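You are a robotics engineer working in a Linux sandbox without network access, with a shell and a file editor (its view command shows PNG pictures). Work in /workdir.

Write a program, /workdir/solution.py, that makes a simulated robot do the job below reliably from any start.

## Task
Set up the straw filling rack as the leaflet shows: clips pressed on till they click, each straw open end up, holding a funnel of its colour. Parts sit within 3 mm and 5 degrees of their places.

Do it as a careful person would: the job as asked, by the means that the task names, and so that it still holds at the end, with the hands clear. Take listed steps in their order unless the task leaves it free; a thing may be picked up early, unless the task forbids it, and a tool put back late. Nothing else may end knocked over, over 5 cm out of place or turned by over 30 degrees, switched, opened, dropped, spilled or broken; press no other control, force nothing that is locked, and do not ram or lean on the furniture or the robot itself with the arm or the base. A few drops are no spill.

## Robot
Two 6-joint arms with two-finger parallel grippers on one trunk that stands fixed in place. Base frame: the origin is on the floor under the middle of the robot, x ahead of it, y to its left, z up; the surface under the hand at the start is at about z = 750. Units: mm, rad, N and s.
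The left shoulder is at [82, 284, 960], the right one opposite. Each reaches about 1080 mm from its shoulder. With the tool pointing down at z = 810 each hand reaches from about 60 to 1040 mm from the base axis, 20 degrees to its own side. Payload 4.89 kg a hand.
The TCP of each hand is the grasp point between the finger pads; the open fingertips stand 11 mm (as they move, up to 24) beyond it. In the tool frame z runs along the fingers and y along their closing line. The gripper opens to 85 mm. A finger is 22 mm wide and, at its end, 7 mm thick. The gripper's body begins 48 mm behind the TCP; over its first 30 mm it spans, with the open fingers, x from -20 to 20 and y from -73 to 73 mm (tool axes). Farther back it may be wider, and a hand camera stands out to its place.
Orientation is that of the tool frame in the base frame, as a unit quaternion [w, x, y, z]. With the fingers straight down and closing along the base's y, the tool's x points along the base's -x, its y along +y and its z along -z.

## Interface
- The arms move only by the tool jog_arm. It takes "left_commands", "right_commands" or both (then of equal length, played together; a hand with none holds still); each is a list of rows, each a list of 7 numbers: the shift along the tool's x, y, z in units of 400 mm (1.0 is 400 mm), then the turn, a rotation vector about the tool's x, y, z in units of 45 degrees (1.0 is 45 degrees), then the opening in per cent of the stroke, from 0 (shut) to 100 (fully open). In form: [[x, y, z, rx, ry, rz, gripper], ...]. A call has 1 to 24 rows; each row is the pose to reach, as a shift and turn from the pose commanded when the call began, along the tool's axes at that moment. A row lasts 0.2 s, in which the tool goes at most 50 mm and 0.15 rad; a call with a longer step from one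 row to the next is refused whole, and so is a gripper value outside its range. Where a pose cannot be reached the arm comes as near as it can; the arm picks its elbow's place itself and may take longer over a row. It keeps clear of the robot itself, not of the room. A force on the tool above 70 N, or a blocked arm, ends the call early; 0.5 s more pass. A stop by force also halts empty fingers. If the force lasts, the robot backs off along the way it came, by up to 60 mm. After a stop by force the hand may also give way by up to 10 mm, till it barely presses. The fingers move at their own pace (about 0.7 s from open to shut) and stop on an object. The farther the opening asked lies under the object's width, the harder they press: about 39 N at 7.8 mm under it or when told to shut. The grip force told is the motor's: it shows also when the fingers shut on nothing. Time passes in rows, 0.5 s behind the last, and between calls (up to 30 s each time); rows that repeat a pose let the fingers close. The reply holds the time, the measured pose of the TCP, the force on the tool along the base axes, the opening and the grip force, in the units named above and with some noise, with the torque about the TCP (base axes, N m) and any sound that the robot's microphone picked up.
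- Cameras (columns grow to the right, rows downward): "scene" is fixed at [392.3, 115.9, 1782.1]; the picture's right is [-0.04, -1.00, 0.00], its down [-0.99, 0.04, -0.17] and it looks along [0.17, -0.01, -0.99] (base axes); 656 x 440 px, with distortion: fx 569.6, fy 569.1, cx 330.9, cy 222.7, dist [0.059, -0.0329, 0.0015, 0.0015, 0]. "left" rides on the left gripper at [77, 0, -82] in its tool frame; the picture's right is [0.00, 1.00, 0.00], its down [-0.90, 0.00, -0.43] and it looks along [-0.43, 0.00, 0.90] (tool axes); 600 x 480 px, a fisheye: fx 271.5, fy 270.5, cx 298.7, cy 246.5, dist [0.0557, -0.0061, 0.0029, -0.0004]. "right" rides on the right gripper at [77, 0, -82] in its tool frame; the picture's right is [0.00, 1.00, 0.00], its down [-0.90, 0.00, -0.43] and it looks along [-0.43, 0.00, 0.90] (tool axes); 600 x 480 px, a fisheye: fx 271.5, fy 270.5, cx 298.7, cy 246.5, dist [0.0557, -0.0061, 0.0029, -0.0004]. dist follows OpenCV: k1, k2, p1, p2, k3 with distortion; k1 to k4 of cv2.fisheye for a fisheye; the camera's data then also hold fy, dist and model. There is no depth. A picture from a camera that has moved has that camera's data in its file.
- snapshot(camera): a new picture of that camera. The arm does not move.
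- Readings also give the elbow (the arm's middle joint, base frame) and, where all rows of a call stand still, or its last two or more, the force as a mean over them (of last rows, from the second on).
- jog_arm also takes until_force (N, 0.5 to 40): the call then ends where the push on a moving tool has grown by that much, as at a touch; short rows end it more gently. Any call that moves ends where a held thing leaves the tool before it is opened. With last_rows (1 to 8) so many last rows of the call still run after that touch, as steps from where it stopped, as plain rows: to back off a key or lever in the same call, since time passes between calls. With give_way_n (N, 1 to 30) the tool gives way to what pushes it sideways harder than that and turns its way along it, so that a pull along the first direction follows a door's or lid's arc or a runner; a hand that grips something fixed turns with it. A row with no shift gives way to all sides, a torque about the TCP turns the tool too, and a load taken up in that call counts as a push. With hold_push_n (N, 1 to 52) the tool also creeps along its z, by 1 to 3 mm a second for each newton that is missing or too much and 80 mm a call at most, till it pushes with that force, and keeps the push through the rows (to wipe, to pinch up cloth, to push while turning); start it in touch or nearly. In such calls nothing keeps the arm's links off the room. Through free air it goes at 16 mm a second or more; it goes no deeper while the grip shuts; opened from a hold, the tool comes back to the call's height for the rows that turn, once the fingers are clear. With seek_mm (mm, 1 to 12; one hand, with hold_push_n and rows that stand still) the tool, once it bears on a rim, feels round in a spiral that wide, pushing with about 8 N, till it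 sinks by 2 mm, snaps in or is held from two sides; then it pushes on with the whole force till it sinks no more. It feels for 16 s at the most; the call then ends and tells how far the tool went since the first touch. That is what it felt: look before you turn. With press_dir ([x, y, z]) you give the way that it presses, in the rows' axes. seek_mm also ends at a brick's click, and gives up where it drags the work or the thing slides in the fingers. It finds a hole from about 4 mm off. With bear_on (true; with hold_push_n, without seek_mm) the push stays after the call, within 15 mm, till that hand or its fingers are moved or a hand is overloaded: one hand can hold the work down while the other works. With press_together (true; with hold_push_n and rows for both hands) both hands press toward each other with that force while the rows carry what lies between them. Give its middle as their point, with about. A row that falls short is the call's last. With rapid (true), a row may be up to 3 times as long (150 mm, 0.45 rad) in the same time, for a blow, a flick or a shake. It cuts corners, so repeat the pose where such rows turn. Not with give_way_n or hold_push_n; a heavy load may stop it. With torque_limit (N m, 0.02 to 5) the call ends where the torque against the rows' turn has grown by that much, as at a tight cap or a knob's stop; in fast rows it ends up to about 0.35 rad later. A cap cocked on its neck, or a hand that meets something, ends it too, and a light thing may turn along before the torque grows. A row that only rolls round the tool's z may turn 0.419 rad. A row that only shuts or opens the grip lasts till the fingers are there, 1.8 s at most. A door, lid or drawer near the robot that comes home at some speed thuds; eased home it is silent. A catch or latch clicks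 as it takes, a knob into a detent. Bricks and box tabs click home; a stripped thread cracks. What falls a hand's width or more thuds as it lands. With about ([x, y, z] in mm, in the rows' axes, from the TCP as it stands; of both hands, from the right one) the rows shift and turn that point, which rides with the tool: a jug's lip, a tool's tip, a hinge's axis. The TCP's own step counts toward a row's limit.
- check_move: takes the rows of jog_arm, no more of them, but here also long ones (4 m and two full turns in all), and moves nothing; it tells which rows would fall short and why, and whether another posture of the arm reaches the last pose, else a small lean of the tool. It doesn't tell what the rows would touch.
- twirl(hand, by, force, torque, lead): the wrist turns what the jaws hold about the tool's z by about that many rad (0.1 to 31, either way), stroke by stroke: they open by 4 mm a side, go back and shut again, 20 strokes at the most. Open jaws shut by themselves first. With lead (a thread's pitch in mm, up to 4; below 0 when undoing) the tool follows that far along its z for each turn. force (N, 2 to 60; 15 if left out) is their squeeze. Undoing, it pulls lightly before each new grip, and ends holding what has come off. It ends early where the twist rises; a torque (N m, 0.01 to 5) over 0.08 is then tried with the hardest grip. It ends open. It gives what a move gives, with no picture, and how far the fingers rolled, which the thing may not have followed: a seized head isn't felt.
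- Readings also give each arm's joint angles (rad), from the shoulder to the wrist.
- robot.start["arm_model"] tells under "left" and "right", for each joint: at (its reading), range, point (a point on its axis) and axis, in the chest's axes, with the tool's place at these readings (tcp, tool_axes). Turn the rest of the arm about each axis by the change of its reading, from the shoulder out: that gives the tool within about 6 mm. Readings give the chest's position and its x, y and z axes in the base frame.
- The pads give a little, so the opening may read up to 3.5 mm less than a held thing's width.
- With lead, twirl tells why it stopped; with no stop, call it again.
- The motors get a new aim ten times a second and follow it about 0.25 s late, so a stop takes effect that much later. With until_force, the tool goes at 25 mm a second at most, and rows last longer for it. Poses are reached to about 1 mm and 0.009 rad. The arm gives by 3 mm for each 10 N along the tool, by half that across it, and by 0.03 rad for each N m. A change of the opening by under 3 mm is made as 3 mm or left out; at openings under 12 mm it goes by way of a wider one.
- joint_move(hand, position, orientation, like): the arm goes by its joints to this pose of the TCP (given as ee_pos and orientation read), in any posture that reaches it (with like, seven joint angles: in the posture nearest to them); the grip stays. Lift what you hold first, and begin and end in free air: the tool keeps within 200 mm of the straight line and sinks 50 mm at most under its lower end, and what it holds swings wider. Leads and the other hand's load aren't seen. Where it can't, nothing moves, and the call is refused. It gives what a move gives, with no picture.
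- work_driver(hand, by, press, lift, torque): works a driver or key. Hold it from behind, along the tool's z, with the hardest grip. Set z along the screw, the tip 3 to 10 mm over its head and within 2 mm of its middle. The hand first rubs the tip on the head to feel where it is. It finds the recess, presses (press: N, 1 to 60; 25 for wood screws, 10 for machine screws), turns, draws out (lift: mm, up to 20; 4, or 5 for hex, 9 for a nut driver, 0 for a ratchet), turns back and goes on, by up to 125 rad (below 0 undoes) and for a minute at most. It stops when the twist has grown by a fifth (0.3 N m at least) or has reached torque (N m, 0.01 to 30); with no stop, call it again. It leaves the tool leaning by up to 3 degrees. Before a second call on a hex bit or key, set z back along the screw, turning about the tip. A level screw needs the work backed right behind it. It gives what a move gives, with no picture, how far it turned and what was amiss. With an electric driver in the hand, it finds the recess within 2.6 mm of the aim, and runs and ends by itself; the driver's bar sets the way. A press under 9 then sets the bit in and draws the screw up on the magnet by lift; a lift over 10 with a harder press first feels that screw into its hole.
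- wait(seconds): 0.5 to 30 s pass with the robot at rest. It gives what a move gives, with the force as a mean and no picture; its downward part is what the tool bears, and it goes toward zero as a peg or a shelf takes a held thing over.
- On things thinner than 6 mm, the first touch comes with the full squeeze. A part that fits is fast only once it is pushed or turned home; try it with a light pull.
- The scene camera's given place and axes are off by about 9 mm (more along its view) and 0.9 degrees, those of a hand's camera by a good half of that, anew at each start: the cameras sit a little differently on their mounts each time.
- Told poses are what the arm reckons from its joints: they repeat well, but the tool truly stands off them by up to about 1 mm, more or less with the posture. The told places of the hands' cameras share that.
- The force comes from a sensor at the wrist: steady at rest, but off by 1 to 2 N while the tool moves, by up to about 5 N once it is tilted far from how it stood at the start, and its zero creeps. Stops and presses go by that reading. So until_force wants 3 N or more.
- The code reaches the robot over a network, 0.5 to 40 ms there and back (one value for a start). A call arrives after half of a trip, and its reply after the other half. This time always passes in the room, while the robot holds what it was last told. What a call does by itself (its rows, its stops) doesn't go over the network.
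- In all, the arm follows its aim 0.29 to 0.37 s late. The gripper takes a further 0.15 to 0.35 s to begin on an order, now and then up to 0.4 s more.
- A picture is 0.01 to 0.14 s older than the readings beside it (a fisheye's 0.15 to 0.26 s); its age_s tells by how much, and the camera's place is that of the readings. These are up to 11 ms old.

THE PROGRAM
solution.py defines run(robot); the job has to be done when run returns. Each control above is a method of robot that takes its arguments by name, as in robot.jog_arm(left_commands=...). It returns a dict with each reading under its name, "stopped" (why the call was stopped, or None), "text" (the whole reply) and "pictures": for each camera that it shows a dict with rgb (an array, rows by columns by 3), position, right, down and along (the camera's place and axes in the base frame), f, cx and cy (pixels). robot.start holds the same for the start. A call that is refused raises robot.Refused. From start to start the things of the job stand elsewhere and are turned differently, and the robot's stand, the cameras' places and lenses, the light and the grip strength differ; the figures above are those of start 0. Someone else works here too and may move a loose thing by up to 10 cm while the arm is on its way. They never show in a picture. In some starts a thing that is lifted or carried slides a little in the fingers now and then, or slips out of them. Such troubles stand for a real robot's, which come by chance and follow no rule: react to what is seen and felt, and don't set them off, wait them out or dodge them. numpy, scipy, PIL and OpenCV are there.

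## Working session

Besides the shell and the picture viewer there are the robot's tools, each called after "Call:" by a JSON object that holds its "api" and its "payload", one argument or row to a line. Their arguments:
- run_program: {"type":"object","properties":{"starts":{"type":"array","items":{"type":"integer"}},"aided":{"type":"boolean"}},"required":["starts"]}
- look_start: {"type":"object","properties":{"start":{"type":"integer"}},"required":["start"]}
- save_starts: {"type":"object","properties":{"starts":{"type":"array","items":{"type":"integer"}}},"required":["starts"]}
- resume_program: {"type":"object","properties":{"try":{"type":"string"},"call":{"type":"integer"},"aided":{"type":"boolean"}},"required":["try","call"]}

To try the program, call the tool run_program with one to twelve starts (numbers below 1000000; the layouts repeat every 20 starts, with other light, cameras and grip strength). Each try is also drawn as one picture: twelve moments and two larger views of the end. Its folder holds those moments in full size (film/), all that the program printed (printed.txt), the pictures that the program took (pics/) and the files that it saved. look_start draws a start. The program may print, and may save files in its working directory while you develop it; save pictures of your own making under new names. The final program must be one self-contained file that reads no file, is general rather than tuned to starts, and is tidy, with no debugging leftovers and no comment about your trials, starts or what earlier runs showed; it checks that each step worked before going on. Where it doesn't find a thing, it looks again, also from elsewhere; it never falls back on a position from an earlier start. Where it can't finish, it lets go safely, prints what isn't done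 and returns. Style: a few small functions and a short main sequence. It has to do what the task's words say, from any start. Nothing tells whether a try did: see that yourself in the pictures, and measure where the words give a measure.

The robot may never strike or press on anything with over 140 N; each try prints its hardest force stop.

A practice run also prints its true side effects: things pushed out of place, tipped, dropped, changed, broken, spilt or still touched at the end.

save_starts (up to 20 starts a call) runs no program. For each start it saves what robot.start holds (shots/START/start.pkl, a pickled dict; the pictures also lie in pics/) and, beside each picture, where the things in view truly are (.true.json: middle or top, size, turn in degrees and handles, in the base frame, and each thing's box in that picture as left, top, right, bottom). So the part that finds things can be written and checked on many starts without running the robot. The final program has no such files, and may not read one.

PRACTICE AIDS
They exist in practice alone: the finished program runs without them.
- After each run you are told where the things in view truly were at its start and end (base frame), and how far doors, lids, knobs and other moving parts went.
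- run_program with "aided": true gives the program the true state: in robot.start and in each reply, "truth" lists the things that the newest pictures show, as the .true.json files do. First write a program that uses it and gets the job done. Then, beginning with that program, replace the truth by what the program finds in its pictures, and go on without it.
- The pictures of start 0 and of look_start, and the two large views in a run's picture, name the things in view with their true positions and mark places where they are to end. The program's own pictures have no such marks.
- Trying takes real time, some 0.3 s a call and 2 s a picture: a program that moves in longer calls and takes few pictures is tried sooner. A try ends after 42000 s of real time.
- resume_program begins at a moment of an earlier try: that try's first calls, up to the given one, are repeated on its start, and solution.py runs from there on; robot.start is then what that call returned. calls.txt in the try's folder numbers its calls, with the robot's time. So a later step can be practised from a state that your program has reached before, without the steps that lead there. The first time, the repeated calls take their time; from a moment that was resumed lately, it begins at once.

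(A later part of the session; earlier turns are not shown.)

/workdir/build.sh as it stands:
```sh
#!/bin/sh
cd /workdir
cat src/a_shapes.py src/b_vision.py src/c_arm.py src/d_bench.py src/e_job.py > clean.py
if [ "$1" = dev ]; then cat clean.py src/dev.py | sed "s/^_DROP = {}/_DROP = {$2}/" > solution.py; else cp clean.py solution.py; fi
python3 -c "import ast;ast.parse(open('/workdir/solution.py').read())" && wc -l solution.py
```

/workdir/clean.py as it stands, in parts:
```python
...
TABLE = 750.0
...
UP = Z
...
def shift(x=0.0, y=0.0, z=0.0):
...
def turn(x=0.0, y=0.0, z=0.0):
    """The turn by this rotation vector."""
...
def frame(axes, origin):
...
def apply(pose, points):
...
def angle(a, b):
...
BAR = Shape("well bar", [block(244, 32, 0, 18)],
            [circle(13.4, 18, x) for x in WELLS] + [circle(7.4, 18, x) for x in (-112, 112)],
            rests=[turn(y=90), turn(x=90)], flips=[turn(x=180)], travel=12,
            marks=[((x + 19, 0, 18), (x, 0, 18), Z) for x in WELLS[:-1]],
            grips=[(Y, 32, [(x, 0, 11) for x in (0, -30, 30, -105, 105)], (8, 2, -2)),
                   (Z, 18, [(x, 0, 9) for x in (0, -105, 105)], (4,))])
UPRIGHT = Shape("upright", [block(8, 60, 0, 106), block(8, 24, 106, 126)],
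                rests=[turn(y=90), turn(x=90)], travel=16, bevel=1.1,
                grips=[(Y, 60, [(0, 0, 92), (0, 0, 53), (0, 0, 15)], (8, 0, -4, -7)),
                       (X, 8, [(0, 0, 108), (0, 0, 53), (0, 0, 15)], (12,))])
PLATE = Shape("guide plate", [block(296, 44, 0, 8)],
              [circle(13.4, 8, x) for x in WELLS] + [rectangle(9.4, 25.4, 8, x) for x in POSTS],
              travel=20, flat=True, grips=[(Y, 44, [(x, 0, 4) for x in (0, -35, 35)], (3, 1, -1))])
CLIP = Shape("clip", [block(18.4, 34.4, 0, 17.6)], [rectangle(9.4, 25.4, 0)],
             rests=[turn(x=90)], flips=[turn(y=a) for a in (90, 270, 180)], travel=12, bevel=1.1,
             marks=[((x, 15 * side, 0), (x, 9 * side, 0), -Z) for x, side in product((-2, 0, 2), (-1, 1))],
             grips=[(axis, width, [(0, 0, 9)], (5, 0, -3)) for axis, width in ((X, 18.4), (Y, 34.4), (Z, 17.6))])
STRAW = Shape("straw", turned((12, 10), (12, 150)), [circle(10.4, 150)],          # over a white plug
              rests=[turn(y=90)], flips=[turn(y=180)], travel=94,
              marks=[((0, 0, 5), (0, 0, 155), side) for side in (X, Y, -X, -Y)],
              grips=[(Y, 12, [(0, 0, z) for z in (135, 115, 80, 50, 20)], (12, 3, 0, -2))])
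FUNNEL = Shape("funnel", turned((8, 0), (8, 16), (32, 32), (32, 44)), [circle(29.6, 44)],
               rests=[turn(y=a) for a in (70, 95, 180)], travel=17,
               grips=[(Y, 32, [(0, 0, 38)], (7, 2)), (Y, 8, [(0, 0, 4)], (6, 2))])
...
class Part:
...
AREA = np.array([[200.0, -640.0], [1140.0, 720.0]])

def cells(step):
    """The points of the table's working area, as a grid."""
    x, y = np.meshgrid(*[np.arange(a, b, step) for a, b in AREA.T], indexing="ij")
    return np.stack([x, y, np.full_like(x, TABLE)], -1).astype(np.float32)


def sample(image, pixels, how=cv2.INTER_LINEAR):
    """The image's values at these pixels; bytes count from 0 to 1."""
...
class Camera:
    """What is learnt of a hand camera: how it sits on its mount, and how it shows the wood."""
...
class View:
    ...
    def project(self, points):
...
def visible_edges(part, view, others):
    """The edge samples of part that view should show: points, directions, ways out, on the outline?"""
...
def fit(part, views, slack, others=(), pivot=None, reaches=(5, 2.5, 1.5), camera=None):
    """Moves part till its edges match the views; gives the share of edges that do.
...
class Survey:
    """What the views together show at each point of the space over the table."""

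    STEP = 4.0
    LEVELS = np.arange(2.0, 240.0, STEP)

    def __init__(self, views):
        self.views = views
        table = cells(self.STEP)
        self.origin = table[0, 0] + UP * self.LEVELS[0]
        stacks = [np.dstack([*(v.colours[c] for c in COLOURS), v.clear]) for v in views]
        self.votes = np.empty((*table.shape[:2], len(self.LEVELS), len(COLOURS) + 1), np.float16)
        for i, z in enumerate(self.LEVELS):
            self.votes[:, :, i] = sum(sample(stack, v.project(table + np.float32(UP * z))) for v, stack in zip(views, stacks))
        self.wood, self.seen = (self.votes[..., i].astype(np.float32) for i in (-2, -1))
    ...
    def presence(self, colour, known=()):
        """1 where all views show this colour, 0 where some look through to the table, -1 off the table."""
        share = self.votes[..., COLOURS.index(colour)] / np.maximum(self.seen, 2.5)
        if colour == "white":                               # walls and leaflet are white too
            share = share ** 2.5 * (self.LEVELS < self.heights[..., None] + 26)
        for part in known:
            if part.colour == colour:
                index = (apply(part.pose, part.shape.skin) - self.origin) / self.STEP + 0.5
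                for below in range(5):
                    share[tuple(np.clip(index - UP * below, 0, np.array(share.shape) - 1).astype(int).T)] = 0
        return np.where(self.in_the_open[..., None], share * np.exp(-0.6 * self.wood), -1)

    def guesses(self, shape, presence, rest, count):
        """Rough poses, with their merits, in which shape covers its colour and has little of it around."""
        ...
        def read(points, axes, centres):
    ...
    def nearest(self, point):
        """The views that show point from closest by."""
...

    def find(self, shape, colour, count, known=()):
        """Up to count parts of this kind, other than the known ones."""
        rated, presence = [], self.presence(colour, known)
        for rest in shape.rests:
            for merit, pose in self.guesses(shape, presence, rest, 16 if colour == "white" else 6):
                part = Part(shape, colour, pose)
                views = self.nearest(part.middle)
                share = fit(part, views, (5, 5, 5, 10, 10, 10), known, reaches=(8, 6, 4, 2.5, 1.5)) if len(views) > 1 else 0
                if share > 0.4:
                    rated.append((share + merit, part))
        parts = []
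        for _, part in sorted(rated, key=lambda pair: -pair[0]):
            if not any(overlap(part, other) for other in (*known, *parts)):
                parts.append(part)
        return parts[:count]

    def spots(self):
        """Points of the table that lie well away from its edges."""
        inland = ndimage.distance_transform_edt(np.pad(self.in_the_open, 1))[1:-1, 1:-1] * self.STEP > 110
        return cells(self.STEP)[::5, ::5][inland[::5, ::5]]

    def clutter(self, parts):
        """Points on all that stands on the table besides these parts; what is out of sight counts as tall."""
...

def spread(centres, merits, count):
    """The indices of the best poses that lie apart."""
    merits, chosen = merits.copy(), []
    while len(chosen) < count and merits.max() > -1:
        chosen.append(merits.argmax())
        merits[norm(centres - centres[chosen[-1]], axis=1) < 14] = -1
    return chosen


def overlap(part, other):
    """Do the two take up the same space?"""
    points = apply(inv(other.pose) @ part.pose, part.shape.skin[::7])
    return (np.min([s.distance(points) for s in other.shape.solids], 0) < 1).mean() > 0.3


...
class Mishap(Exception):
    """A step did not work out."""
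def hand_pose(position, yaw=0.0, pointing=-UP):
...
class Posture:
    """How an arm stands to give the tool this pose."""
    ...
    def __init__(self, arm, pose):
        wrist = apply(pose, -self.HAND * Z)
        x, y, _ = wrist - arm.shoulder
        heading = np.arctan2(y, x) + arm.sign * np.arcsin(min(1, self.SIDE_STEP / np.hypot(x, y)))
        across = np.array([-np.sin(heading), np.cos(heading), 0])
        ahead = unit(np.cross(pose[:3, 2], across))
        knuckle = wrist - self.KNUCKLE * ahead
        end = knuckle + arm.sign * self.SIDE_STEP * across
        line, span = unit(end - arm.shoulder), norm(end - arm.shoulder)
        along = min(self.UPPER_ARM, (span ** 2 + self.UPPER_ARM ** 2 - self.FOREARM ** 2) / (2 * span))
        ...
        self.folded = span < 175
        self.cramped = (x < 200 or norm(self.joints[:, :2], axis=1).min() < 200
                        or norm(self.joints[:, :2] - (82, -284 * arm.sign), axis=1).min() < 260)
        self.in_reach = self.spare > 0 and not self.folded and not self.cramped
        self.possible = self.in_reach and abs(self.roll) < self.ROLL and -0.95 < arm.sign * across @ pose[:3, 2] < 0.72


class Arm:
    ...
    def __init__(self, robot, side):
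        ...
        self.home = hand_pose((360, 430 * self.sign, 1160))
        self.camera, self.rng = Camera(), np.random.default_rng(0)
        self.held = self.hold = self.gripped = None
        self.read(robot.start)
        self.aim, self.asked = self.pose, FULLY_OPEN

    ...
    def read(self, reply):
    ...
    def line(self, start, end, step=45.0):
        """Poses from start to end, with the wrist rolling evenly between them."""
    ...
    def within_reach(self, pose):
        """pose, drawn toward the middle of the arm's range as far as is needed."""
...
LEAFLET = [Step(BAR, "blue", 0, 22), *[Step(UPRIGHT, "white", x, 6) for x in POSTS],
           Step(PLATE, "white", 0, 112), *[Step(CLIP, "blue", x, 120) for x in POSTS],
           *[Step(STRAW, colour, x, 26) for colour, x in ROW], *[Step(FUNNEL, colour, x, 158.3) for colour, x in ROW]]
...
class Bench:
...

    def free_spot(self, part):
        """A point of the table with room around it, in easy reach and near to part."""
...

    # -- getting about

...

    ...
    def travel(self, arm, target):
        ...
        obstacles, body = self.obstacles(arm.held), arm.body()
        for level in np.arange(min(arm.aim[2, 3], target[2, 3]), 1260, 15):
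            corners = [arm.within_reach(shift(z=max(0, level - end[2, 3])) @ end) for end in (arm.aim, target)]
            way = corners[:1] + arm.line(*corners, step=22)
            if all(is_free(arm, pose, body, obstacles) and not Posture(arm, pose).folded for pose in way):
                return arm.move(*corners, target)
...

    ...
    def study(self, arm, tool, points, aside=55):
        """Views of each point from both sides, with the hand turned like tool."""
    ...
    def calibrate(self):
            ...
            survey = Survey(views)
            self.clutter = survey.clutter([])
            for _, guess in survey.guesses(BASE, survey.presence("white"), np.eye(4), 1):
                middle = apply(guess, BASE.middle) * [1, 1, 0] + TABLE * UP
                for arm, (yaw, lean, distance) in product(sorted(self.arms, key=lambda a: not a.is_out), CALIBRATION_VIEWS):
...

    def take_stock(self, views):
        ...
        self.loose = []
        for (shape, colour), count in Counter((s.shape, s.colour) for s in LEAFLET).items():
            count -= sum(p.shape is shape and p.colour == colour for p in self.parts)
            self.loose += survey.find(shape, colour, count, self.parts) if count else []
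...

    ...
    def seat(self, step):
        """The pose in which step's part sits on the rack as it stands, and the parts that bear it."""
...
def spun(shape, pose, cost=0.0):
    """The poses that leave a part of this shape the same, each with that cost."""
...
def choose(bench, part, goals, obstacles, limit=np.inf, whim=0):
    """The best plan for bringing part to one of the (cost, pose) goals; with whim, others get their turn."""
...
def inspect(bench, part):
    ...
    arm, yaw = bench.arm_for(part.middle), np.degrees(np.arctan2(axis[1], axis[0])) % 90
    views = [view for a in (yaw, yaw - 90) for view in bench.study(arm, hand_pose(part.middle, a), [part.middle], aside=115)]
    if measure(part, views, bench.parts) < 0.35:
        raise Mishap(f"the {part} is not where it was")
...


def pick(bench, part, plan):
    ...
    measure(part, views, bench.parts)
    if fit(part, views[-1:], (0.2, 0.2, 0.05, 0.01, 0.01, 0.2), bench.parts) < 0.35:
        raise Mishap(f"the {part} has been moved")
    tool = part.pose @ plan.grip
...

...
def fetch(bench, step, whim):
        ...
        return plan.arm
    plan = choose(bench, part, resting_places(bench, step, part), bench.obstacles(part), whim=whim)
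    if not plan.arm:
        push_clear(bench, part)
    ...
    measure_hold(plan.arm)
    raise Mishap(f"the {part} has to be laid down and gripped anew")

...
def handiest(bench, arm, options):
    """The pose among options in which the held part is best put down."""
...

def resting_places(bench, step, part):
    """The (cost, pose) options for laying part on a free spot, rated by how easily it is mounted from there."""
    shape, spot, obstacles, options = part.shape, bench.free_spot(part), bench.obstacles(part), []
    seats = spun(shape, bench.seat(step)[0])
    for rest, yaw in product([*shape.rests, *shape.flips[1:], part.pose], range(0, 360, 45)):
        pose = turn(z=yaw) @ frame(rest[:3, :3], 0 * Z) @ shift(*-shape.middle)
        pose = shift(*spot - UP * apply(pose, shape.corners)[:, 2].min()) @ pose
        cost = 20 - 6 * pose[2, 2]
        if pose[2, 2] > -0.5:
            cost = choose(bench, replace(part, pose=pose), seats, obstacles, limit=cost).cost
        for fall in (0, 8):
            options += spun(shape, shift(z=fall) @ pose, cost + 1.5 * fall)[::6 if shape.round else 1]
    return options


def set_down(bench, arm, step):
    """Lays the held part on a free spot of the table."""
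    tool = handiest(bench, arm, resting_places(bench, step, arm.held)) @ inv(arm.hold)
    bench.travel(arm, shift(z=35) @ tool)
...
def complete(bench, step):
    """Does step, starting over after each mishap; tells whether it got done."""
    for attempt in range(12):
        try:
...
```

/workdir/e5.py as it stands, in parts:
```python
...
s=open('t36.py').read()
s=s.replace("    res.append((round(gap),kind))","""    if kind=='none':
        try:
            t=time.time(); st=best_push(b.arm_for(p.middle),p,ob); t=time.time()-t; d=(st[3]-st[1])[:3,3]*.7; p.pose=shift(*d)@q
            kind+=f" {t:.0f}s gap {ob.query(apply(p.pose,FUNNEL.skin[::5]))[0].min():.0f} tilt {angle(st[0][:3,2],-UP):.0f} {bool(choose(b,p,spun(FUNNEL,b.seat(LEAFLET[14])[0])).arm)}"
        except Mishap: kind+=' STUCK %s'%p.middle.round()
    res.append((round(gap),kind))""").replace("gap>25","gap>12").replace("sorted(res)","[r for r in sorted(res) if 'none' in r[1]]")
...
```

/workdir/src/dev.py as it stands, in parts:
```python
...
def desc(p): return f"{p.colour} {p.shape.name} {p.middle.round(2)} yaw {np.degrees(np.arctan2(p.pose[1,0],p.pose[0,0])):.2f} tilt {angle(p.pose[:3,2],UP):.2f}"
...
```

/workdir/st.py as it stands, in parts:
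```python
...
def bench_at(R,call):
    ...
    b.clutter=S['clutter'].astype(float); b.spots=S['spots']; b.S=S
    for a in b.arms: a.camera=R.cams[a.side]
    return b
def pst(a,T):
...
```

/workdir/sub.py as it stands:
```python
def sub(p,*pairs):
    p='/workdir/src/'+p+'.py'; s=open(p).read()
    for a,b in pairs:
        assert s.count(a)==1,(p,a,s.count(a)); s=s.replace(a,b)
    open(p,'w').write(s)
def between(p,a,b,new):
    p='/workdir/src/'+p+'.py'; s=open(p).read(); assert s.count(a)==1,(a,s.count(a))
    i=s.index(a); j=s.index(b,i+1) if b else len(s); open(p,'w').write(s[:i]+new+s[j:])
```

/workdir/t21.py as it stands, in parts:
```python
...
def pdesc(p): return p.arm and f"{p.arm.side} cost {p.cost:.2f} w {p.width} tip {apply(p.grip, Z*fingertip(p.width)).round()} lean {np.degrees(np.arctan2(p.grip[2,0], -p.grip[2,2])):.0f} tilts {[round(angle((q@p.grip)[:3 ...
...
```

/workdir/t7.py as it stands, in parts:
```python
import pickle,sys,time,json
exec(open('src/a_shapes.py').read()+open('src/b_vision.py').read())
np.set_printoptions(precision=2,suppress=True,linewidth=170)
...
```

```bash
cd /workdir && cp -r src src_022 && python3 - <<'E'
from sub import *
sub('b_vision',
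('''def cells(step):
    """The points of the table's working area, as a grid."""
    x, y = np.meshgrid(*[np.arange(a, b, step) for a, b in AREA.T], indexing="ij")''',
'''def cells(step, beyond=0.0):
    """The points of the table's working area, as a grid."""
    x, y = np.meshgrid(*[np.arange(a - beyond, b + beyond, step) for a, b in AREA.T], indexing="ij")'''),
('''    LEVELS = np.arange(2.0, 240.0, STEP)
''','''    LEVELS = np.arange(2.0, 240.0, STEP)
    LEANING = [turn(*axis * a) for axis in (X, Y) for a in (30, 60, 120, 150)]
'''),
('''    def spots(self):''','''    def walls(self):
        """How far the table's top reaches ahead, to the left and to the right: walls may stand there."""
        grid = cells(8.0, beyond=400)
        wood = sum(sample(view.colours["wood"], view.project(grid)) for view in self.views)
        x, y, _ = grid[ndimage.binary_opening(wood > 1.5, iterations=3)].T
        return np.array([x.max(), y.max(), -y.min()])

    def spots(self):'''))
between('b_vision','    def find(self, shape','    def walls(self)','''    def matches(self, shape, colour, rests, known):
        """Parts near these rests that suit the views: how well in all, by their edges alone, and the part."""
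        presence = self.presence(colour, known)
        for rest in rests:
            for merit, pose in self.guesses(shape, presence, rest, 16 if colour == "white" else 6):
                part = Part(shape, colour, pose)
                views = self.nearest(part.middle)
                share = fit(part, views, (5, 5, 5, 10, 10, 10), known, reaches=(8, 6, 4, 2.5, 1.5)) if len(views) > 1 else 0
                if share > 0.4:
                    yield share + merit, share, part

    def find(self, shape, colour, count, known=()):
        """Up to count parts of this kind, other than the known ones."""
        matches = []
        for rests in (shape.rests, self.LEANING):
            matches, shares = [*matches, *self.matches(shape, colour, rests, known)], {}
            for _, share, part in sorted(matches, key=lambda match: -match[0]):
                if len(shares) < count and not any(overlap(part, other) for other in (*known, *shares)):
                    shares[part] = share
            if len(shares) == count and min(shares.values()) > 0.65:
                break
        return list(shares)

''')
sub('c_arm',
('''        self.cramped = (x < 200 or norm(self.joints[:, :2], axis=1).min() < 200
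                        or norm(self.joints[:, :2] - (82, -284 * arm.sign), axis=1).min() < 260)
        self.in_reach = self.spare > 0 and not self.folded and not self.cramped
''','''        cramped = (x < 200 or norm(self.joints[:, :2], axis=1).min() < 200
                   or norm(self.joints[:, :2] - (82, -284 * arm.sign), axis=1).min() < 260)
        extent = (np.r_[self.joints, apply(pose, [(55, 0, -100)])] @ np.c_[X, Y, -Y]).max(0)          # with the camera
        self.in_reach = self.spare > 0 and not self.folded and not cramped and min(arm.walls - extent) > 60
'''),
('''        self.camera, self.rng = Camera(), np.random.default_rng(0)
''','''        self.camera, self.walls, self.rng = Camera(), np.full(3, np.inf), np.random.default_rng(0)
'''))
sub('d_bench',
('''            corners = [arm.within_reach(shift(z=max(0, level - end[2, 3])) @ end) for end in (arm.aim, target)]
            way = corners[:1] + arm.line(*corners, step=22)
''','''            first, last = (arm.within_reach(shift(z=max(0, height - end[2, 3])) @ end) for end in (arm.aim, target))
            corners = [first, *(arm.within_reach(p) for p in arm.line(first, last) if not Posture(arm, p).in_reach), last]
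            way = [first] + [pose for a, b in zip(corners, corners[1:]) for pose in arm.line(a, b, step=22)]
'''),
('for level in np.arange(min(arm.aim','for height in np.arange(min(arm.aim'),
('''            self.clutter = survey.clutter([])
''','''            self.clutter = survey.clutter([])
            self.arms[0].walls = self.arms[1].walls = survey.walls()
'''),
('''        for (shape, colour), count in Counter((s.shape, s.colour) for s in LEAFLET).items():
''','''        largest_first = sorted(LEAFLET, key=lambda step: -len(step.shape.skin))
        for (shape, colour), count in Counter((s.shape, s.colour) for s in largest_first).items():
'''))
between('d_bench','    def free_spot(self','    # -- getting about','''    def free_spots(self, part):
        """Three points of the table that lie apart, with room around them and in easy reach."""
        points = self.obstacles(part).data
        room = cKDTree(points[points[:, 2] > TABLE + 8, :2]).query(self.spots[:, :2])[0]
        remote = np.maximum(0, abs(self.spots[:, :2] - (670, 0)) - (100, 400)).sum(1)
        tight = room < norm(part.shape.corners - part.shape.middle, axis=1).max()
        return self.spots[spread(self.spots, np.minimum(room, 200) - 0.7 * remote - 500 * tight, 3, apart=180)]

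''')
between('b_vision','def spread(','def overlap(','''def spread(centres, merits, count, apart=14):
    """The indices of the best centres that lie apart."""
    merits, chosen = merits.copy(), []
    while len(chosen) < count and merits.max() > -np.inf:
        chosen.append(merits.argmax())
        merits[norm(centres - centres[chosen[-1]], axis=1) < apart] = -np.inf
    return chosen


''')
sub('e_job',
('''    views = [view for a in (yaw, yaw - 90) for view in bench.study(arm, hand_pose(part.middle, a), [part.middle], aside=115)]
''','''    views = [view for a, aside in product((yaw, yaw - 90), (115, 200))
             for view in bench.study(arm, hand_pose(part.middle, a), [part.middle], aside)]
'''),
('''    if fit(part, views[-1:], (0.2, 0.2, 0.05, 0.01, 0.01, 0.2), bench.parts) < 0.35:
''','''    in_sight = len(visible_edges(part, views[-1], bench.parts)[0]) > 30
    if in_sight and fit(part, views[-1:], (0.2, 0.2, 0.05, 0.01, 0.01, 0.2), bench.parts) < 0.35:
'''))
between('e_job','def resting_places(','def set_down(','''def resting_places(bench, step, part):
    """The (cost, pose) options for laying part on a free spot, rated by how easily it is mounted from there."""
    shape, obstacles, options = part.shape, bench.obstacles(part), []
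    seats, rests = spun(shape, bench.seat(step)[0]), [*shape.rests, *shape.flips[1:], part.pose]
    for spot, rest, yaw in product(bench.free_spots(part), rests, range(0, 360, 45)):
        pose = turn(z=yaw) @ frame(rest[:3, :3], 0 * Z) @ shift(*-shape.middle)
        pose = shift(*spot - UP * apply(pose, shape.corners)[:, 2].min()) @ pose
        cost = 22 - 14 * min(pose[2, 2], 0.3)
        if pose[2, 2] > -0.5:
            cost = choose(bench, replace(part, pose=pose), seats, obstacles, limit=cost).cost
        may_topple = abs(pose[2, 2]) > 0.5 and shape.height > 40
        for fall in (0, 8):
            options += spun(shape, shift(z=fall) @ pose, cost + 12 * may_topple + 1.5 * fall)[::6 if shape.round else 1]
    return options


''')
E
cat > t43.py <<'E'
# offline: walls and the white parts over the saved stocks
from st import *
import time
for n,idx in (('22_39',(0,1,2,5)),('22_37',(0,))):
    R=Run(n)
    for i in idx:
        S=R.D['S'][i]; b=bench_at(R,S['call']); sv=Survey([R.view(j) for j in S['views']]); t=time.time()
        pl=sv.find(PLATE,'white',1,b.rack); u=sv.find(UPRIGHT,'white',2-sum(p.shape is UPRIGHT for p in b.rack),b.rack+pl)
        print(n,S['call'],sv.walls(),[desc(p) for p in u],'%.0fs'%(time.time()-t),flush=True)
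print([(s.name,len(s.skin)) for s in SH.values()])
E
python3 t43.py
```

```text
22_39 102 [1144.  704. 1040.] ['white upright [826.49 298.08 820.77] yaw -87.04 tilt 0.16', 'white upright [824.5  347.97 820.62] yaw 93.16 tilt 0.29'] 16s
22_39 205 [1144.  704.  992.] ['white upright [824.3  347.64 820.67] yaw 93.01 tilt 0.17', 'white upright [952.52 244.32 782.48] yaw -1.56 tilt 89.92'] 49s
22_39 273 [1144.  704. 1040.] ['white upright [ 958.77 -538.03  801.51] yaw -27.01 tilt 150.78'] 46s
22_39 384 [1144.  704. 1040.] ['white upright [ 958.96 -538.56  798.89] yaw -28.15 tilt 150.55'] 45s
22_37 51 [1192.  648. 1040.] ['white upright [889.83 271.94 819.53] yaw 71.09 tilt 0.13', 'white upright [906.19 319.08 819.23] yaw 71.02 tilt 0.29'] 15s
[('base', 62576), ('well bar', 22408), ('guide plate', 27388), ('upright', 14408), ('clip', 2568), ('straw', 2788), ('funnel', 2516)]
```

```bash
cd /workdir && python3 t27.py 22_39 384 745 292
```

```text
(no output)
```

View /workdir/v/a.png

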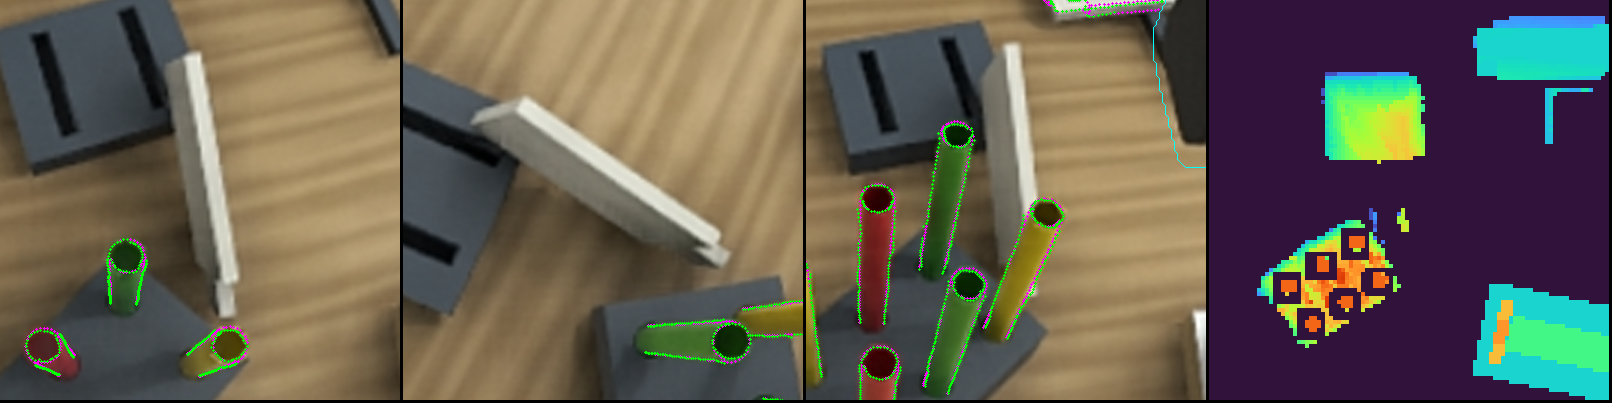

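```bash
cd /workdir && python3 - <<'E'
from sub import *
sub('b_vision',('(self.LEVELS < self.heights[..., None] + 26)','(self.LEVELS < np.maximum(self.heights[..., None] + 26, 90))'))
E
cat > t43.py <<'E'
# offline: the white parts over the saved stocks
from st import *
import time
for a in sys.argv[1:]:
    n,idx=a.split(':'); R=Run(n)
    for i in map(int,idx.split(',')):
        S=R.D['S'][i]; b=bench_at(R,S['call']); sv=Survey([R.view(j) for j in S['views']]); t=time.time()
        pl=sv.find(PLATE,'white',1,b.rack); print(n,S['call'],[desc(p) for p in pl],'need',2-sum(p.shape is UPRIGHT for p in b.rack))
        for rests in (UPRIGHT.rests,sv.LEANING):
            got=[]
            for m,s,p in sorted(sv.matches(UPRIGHT,'white',rests,b.rack+pl),key=lambda m:-m[0]):
                if not any(overlap(p,o) for o in got+b.rack+pl) and len(got)<3: got.append(p); print('   ',len(rests),'%.2f %.2f'%(m-s,s),desc(p),flush=True)
E
python3 t43.py 22_39:0,1,2,5,8 22_37:0
```

```text
22_39 102 ['white guide plate [895.86  74.92 768.37] yaw 91.18 tilt 0.37'] need 2
    3 0.56 0.93 white upright [826.49 298.08 820.77] yaw 92.95 tilt 0.15
    3 0.46 0.85 white upright [824.5  347.97 820.62] yaw 93.16 tilt 0.28
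    3 0.53 0.42 white upright [ 988.16 -565.89  788.18] yaw -75.28 tilt 75.24
    8 0.60 0.67 white upright [827.27 298.16 808.29] yaw 92.98 tilt 177.68
    8 0.60 0.47 white upright [ 984.29 -557.71  801.72] yaw -32.92 tilt 56.21
    8 0.51 0.41 white upright [819.51 348.68 817.32] yaw -86.63 tilt 162.34
22_39 205 ['white guide plate [895.88  74.98 768.17] yaw -88.87 tilt 0.34'] need 2
    3 0.76 0.93 white upright [744.85 292.53 792.93] yaw -94.55 tilt 109.87
    3 0.65 0.85 white upright [824.3  347.64 820.68] yaw 93.01 tilt 0.17
    3 0.40 0.55 white upright [897.78  84.39 760.14] yaw -175.65 tilt 91.87
    8 0.81 0.93 white upright [744.84 292.52 792.94] yaw -94.56 tilt 109.88
    8 0.50 0.71 white upright [824.28 347.68 801.09] yaw -86.87 tilt 179.73
    8 0.54 0.43 white upright [894.88  27.33 775.05] yaw -146.53 tilt 121.15
22_39 273 ['white guide plate [895.77  75.13 768.43] yaw 91.10 tilt 0.40'] need 1
    3 0.66 0.79 white upright [763.54 290.72 800.16] yaw 85.52 tilt 70.07
    3 0.50 0.49 white upright [ 993.17 -565.56  789.89] yaw -72.04 tilt 75.73
    3 0.35 0.56 white upright [940.19  57.58 783.95] yaw -177.18 tilt 104.78
    8 0.79 0.89 white upright [744.85 292.37 793.38] yaw -94.48 tilt 109.99
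    8 0.32 0.75 white upright [ 957.84 -537.51  800.93] yaw -30.03 tilt 149.84
    8 0.58 0.50 white upright [ 983.53 -553.8   804.78] yaw -36.99 tilt 57.37
22_39 384 ['white guide plate [895.58  75.04 768.85] yaw 91.10 tilt 0.35'] need 1
    3 0.56 0.83 white upright [744.74 292.15 793.39] yaw -94.53 tilt 109.93
    3 0.54 0.47 white upright [758.34 282.51 788.91] yaw -98.71 tilt 24.52
    3 0.46 0.52 white upright [898.62 -10.8  761.27] yaw -170.04 tilt 84.72
    8 0.72 0.83 white upright [744.74 292.15 793.41] yaw -94.53 tilt 109.96
    8 0.53 0.59 white upright [ 985.92 -556.02  802.39] yaw -39.80 tilt 53.53
    8 0.27 0.75 white upright [ 958.02 -537.55  800.63] yaw -31.96 tilt 150.20
22_39 491 ['white guide plate [895.71  75.03 768.65] yaw 91.15 tilt 0.28'] need 1
    3 0.68 0.86 white upright [744.72 292.41 793.4 ] yaw -94.57 tilt 109.93
    3 0.39 0.46 white upright [898.12  41.39 760.59] yaw -176.73 tilt 88.75
    3 0.33 0.52 white upright [950.46 244.18 774.74] yaw -179.88 tilt 100.50
    8 0.82 0.86 white upright [744.73 292.42 793.42] yaw -94.53 tilt 109.97
    8 0.56 0.44 white upright [889.62 174.18 774.97] yaw -144.09 tilt 114.94
    8 0.53 0.45 white upright [890.73 125.35 774.64] yaw 148.02 tilt 113.61
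22_37 51 ['white guide plate [891.74  67.37 767.35] yaw 109.55 tilt 0.28'] need 2
    3 0.55 0.86 white upright [889.84 271.95 819.53] yaw 71.09 tilt 0.13
    3 0.44 0.78 white upright [906.19 319.08 819.23] yaw 71.02 tilt 0.30
    3 0.24 0.59 white upright [ 902.53 -590.28  816.74] yaw 43.94 tilt 0.82
    8 0.22 0.87 white upright [889.83 271.96 819.55] yaw 71.15 tilt 0.16
    8 0.52 0.42 white upright [921.02 319.11 813.87] yaw 75.01 tilt 151.78
    8 0.25 0.66 white upright [1006.8  -587.94  800.31] yaw -32.72 tilt 151.17
```

```bash
cd /workdir && python3 - <<'E'
from sub import *
sub('b_vision',('yield share + merit, share, part','yield 1.5 * share + merit, share, part'),
('min(shares.values()) > 0.65:','all(share > (0.65 if part.stands else 0.85) for part, share in shares.items()):'))
s=open('st.py').read()
s=s.replace("    for a in b.arms: a.camera=R.cams[a.side]\n","    W=Survey.walls(type('S',(),dict(views=[R.view(i) for i in R.D['S'][0]['views'][:14]])))\n    for a in b.arms: a.camera=R.cams[a.side]; a.walls=W\n")
open('st.py','w').write(s)
E
cat > t44.py <<'E'
# offline regrip chains
from st import *
import time
R=Run(sys.argv[1]); b=bench_at(R,R.D['S'][0]['call']); rng=np.random.default_rng(int(sys.argv[2])); print(sys.argv[1],b.arms[0].walls,desc(b.base))
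for step in LEAFLET:
    seats=spun(step.shape,b.seat(step)[0]); part=[p for p in b.loose if p.shape is step.shape and p.colour==step.colour][0]
    if step.x in (0,132,95) or step.x==-132 and step.shape is CLIP:
      for rest in {BAR:[turn(x=90),turn(x=180)],UPRIGHT:[turn(y=90)],PLATE:[],CLIP:[turn(y=180)],STRAW:[turn(y=90)],FUNNEL:[turn(y=70),turn(y=180)]}[step.shape]:
        T=turn(z=rng.uniform(0,360))@frame(rest[:3,:3],0*Z); part.pose=shift(b.arms[0].walls[0]-700,b.arms[0].walls[1]-950,750-apply(T,step.shape.corners)[:,2].min())@T; t=time.time(); ob=b.obstacles(part)
        print(step,step.x,'tilt %.0f'%angle(T[:3,2],UP))
        for k in range(5):
            p=choose(b,part,seats,ob)
            if p.arm: print('     DIRECT',pdesc(p),'%.0fs'%(time.time()-t),flush=True); break
            p=choose(b,part,resting_places(b,step,part),ob)
            if not p.arm: print('     STUCK'); break
            print('     VIA',pdesc(p),p.goal[:2,3].round(),'%.0fs'%(time.time()-t),flush=True)
            part.pose=shift(z=750-apply(p.goal,step.shape.corners)[:,2].min())@p.goal
    b.loose.remove(part); part.pose=b.seat(step)[0]; b.mounted[step]=part
E
(timeout 560 python3 t44.py 22_46 0 > v/o1.txt 2>&1 &  timeout 560 python3 t44.py 21_43 1 > v/o2.txt 2>&1; wait); cat v/o1.txt v/o2.txt
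```

```text
22_46 [1136.  696. 1040.] white base [573.26  61.45 759.96] yaw -23.91 tilt 0.00
blue well bar 0 tilt 90
     VIA left cost 11.31 w 18 tip [ 3. -3.  9.] lean 180 tilts [48, 42] goal tilt 90 [ 454. -166.] 204s
     DIRECT left cost 6.84 w 32 tip [0. 0. 9.] lean -12 tilts [78, 12] goal tilt 0 218s
blue well bar 0 tilt 180
     VIA right cost 12.70 w 32 tip [-0.  0. 13.] lean 168 tilts [12, 78] goal tilt 90 [ 460. -169.] 184s
     DIRECT left cost 6.98 w 32 tip [-1.  0.  9.] lean 24 tilts [66, 24] goal tilt 0 200s
white upright 132.0 tilt 90
     DIRECT right cost 9.42 w 60 tip [-5.  0. 58.] lean -48 tilts [42, 48] goal tilt 0 3s
blue clip -132.0 tilt 180
     VIA right cost 14.94 w 18.4 tip [0. 2. 7.] lean -132 tilts [48, 42] goal tilt 90 [ 580. -229.] 102s
     DIRECT right cost 8.23 w 18.4 tip [ 0.  2. 11.] lean -48 tilts [42, 48] goal tilt 0 104s
21_43 [1040.  600.  952.] white base [615.61 -29.47 761.08] yaw -90.83 tilt 0.00
blue well bar 0 tilt 90
     VIA right cost 12.83 w 18 tip [-103.   -4.    9.] lean 180 tilts [24, 66] goal tilt 90 [669. 440.] 120s
     DIRECT left cost 7.44 w 32 tip [-1.  0.  9.] lean 36 tilts [54, 36] goal tilt 0 125s
blue well bar 0 tilt 180
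     VIA right cost 27.87 w 32 tip [-30.   0.  13.] lean -168 tilts [12, 78] goal tilt 90 [480. 411.] 114s
     VIA left cost 8.58 w 32 tip [-97.   0.  10.] lean -84 tilts [6, 6] goal tilt 90 [480. 429.] 305s
     DIRECT right cost 7.10 w 32 tip [-1.  0.  9.] lean 24 tilts [66, 24] goal tilt 0 319s
white upright 132.0 tilt 90
     DIRECT right cost 9.63 w 60 tip [-5.  0. 58.] lean -48 tilts [42, 48] goal tilt 0 3s
blue clip -132.0 tilt 180
     VIA left cost 26.65 w 18.4 tip [0. 0. 9.] lean 144 tilts [36, 54] goal tilt 90 [489. 420.] 42s
     VIA left cost 8.00 w 18.4 tip [ 0.  5. 10.] lean 96 tilts [6, 6] goal tilt 90 [486. 426.] 91s
     DIRECT left cost 7.49 w 18.4 tip [0. 0. 9.] lean -36 tilts [54, 36] goal tilt 0 92s
```

```bash
cd /workdir && python3 - <<'E'
from sub import *
sub('e_job',
('''    plan = choose(bench, part, resting_places(bench, step, part), bench.obstacles(part), whim=whim)
''','''    places = resting_places(bench, step, part)
    plan = choose(bench, part, places, bench.obstacles(part), whim=whim)
'''),
('''    raise Mishap(f"the {part} has to be laid down and gripped anew")''','''    set_down(bench, plan.arm, places)
    raise Mishap(f"the {part} had to be laid down for a better grip")'''),
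('''def set_down(bench, arm, step):
    """Lays the held part on a free spot of the table."""
    tool = handiest(bench, arm, resting_places(bench, step, arm.held)) @ inv(arm.hold)''','''def set_down(bench, arm, places):
    """Lays the held part on the table, at the handiest of these places."""
    tool = handiest(bench, arm, places) @ inv(arm.hold)'''),
('''            set_down(bench, arm, step)''','''            set_down(bench, arm, resting_places(bench, step, arm.held))'''))
E
sed -i 's/if step.x in (0,132,95) or step.x==-132 and step.shape is CLIP:/if step.x in (95,-19):/' t44.py
(timeout 560 python3 t44.py 22_46 0 > v/o1.txt 2>&1 &  timeout 560 python3 t44.py 21_43 1 > v/o2.txt 2>&1; wait); cat v/o1.txt v/o2.txt
```

```text
22_46 [1136.  696. 1040.] white base [573.26  61.45 759.96] yaw -23.91 tilt 0.00
yellow straw -19.0 tilt 90
     VIA right cost 11.45 w 12 tip [  3.   0. 135.] lean -96 tilts [6, 6] goal tilt 90 [ 637. -277.] 111s
     DIRECT right cost 7.72 w 12 tip [  0.   0. 135.] lean -72 tilts [18, 72] goal tilt 0 112s
green straw 95.0 tilt 90
     DIRECT right cost 7.79 w 12 tip [  0.   0. 135.] lean -72 tilts [18, 72] goal tilt 0 2s
yellow funnel -19.0 tilt 70
     DIRECT right cost 2.33 w 32 tip [ 3.  0. 32.] lean -24 tilts [46, 24] goal tilt 0 2s
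yellow funnel -19.0 tilt 180
     VIA right cost 7.89 w 8 tip [4. 0. 8.] lean -132 tilts [48, 37] goal tilt 95 [ 485. -375.] 50s
     DIRECT right cost 3.63 w 32 tip [ 5.  0. 33.] lean -48 tilts [47, 48] goal tilt 0 51s
green funnel 95.0 tilt 70
     DIRECT right cost 2.39 w 32 tip [ 3.  0. 32.] lean -24 tilts [46, 24] goal tilt 0 1s
green funnel 95.0 tilt 180
     VIA right cost 8.00 w 8 tip [4. 0. 8.] lean -132 tilts [48, 37] goal tilt 95 [ 500. -338.] 69s
     DIRECT right cost 3.69 w 32 tip [ 3.  0. 32.] lean -24 tilts [71, 24] goal tilt 0 71s
21_43 [1040.  600.  952.] white base [615.61 -29.47 761.08] yaw -90.83 tilt 0.00
yellow straw -19.0 tilt 90
     VIA right cost 27.83 w 12 tip [-3.  0. 20.] lean 96 tilts [6, 6] goal tilt 90 [480. 340.] 52s
     VIA left cost 11.12 w 12 tip [  3.   0. 135.] lean -96 tilts [6, 6] goal tilt 90 [400. 420.] 103s
     DIRECT left cost 7.72 w 12 tip [  0.   0. 135.] lean -72 tilts [18, 72] goal tilt 0 104s
green straw 95.0 tilt 90
     DIRECT right cost 11.49 w 12 tip [  0.   0. 115.] lean -72 tilts [18, 72] goal tilt 0 2s
yellow funnel -19.0 tilt 70
     DIRECT right cost 2.21 w 32 tip [ 4.  0. 32.] lean -36 tilts [34, 36] goal tilt 0 3s
yellow funnel -19.0 tilt 180
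     VIA right cost 8.21 w 8 tip [-4.  0.  8.] lean 132 tilts [48, 37] goal tilt 95 [ 745. -345.] 53s
     DIRECT right cost 3.58 w 32 tip [ 5.  0. 33.] lean -48 tilts [47, 48] goal tilt 0 54s
green funnel 95.0 tilt 70
     DIRECT right cost 2.35 w 32 tip [ 4.  0. 32.] lean -36 tilts [34, 36] goal tilt 0 1s
green funnel 95.0 tilt 180
     VIA right cost 8.20 w 8 tip [-4.  0.  8.] lean 132 tilts [48, 37] goal tilt 95 [ 745. -345.] 57s
     DIRECT right cost 3.58 w 32 tip [ 6.  0. 34.] lean -60 tilts [35, 60] goal tilt 0 58s
```

```bash
cd /workdir && python3 - <<'E'
from sub import *
sub('e_job',('for attempt in range(12):','for attempt in range(15):'))
E
./build.sh dev '"clip":.4,"straw":.3,"funnel":.2,"upright":.3,"well bar":.3,"guide plate":.3'; df -h /workdir | tail -1
```

```text
1485 solution.py
/dev/vda        252G  4.4G   77G   6% /
```

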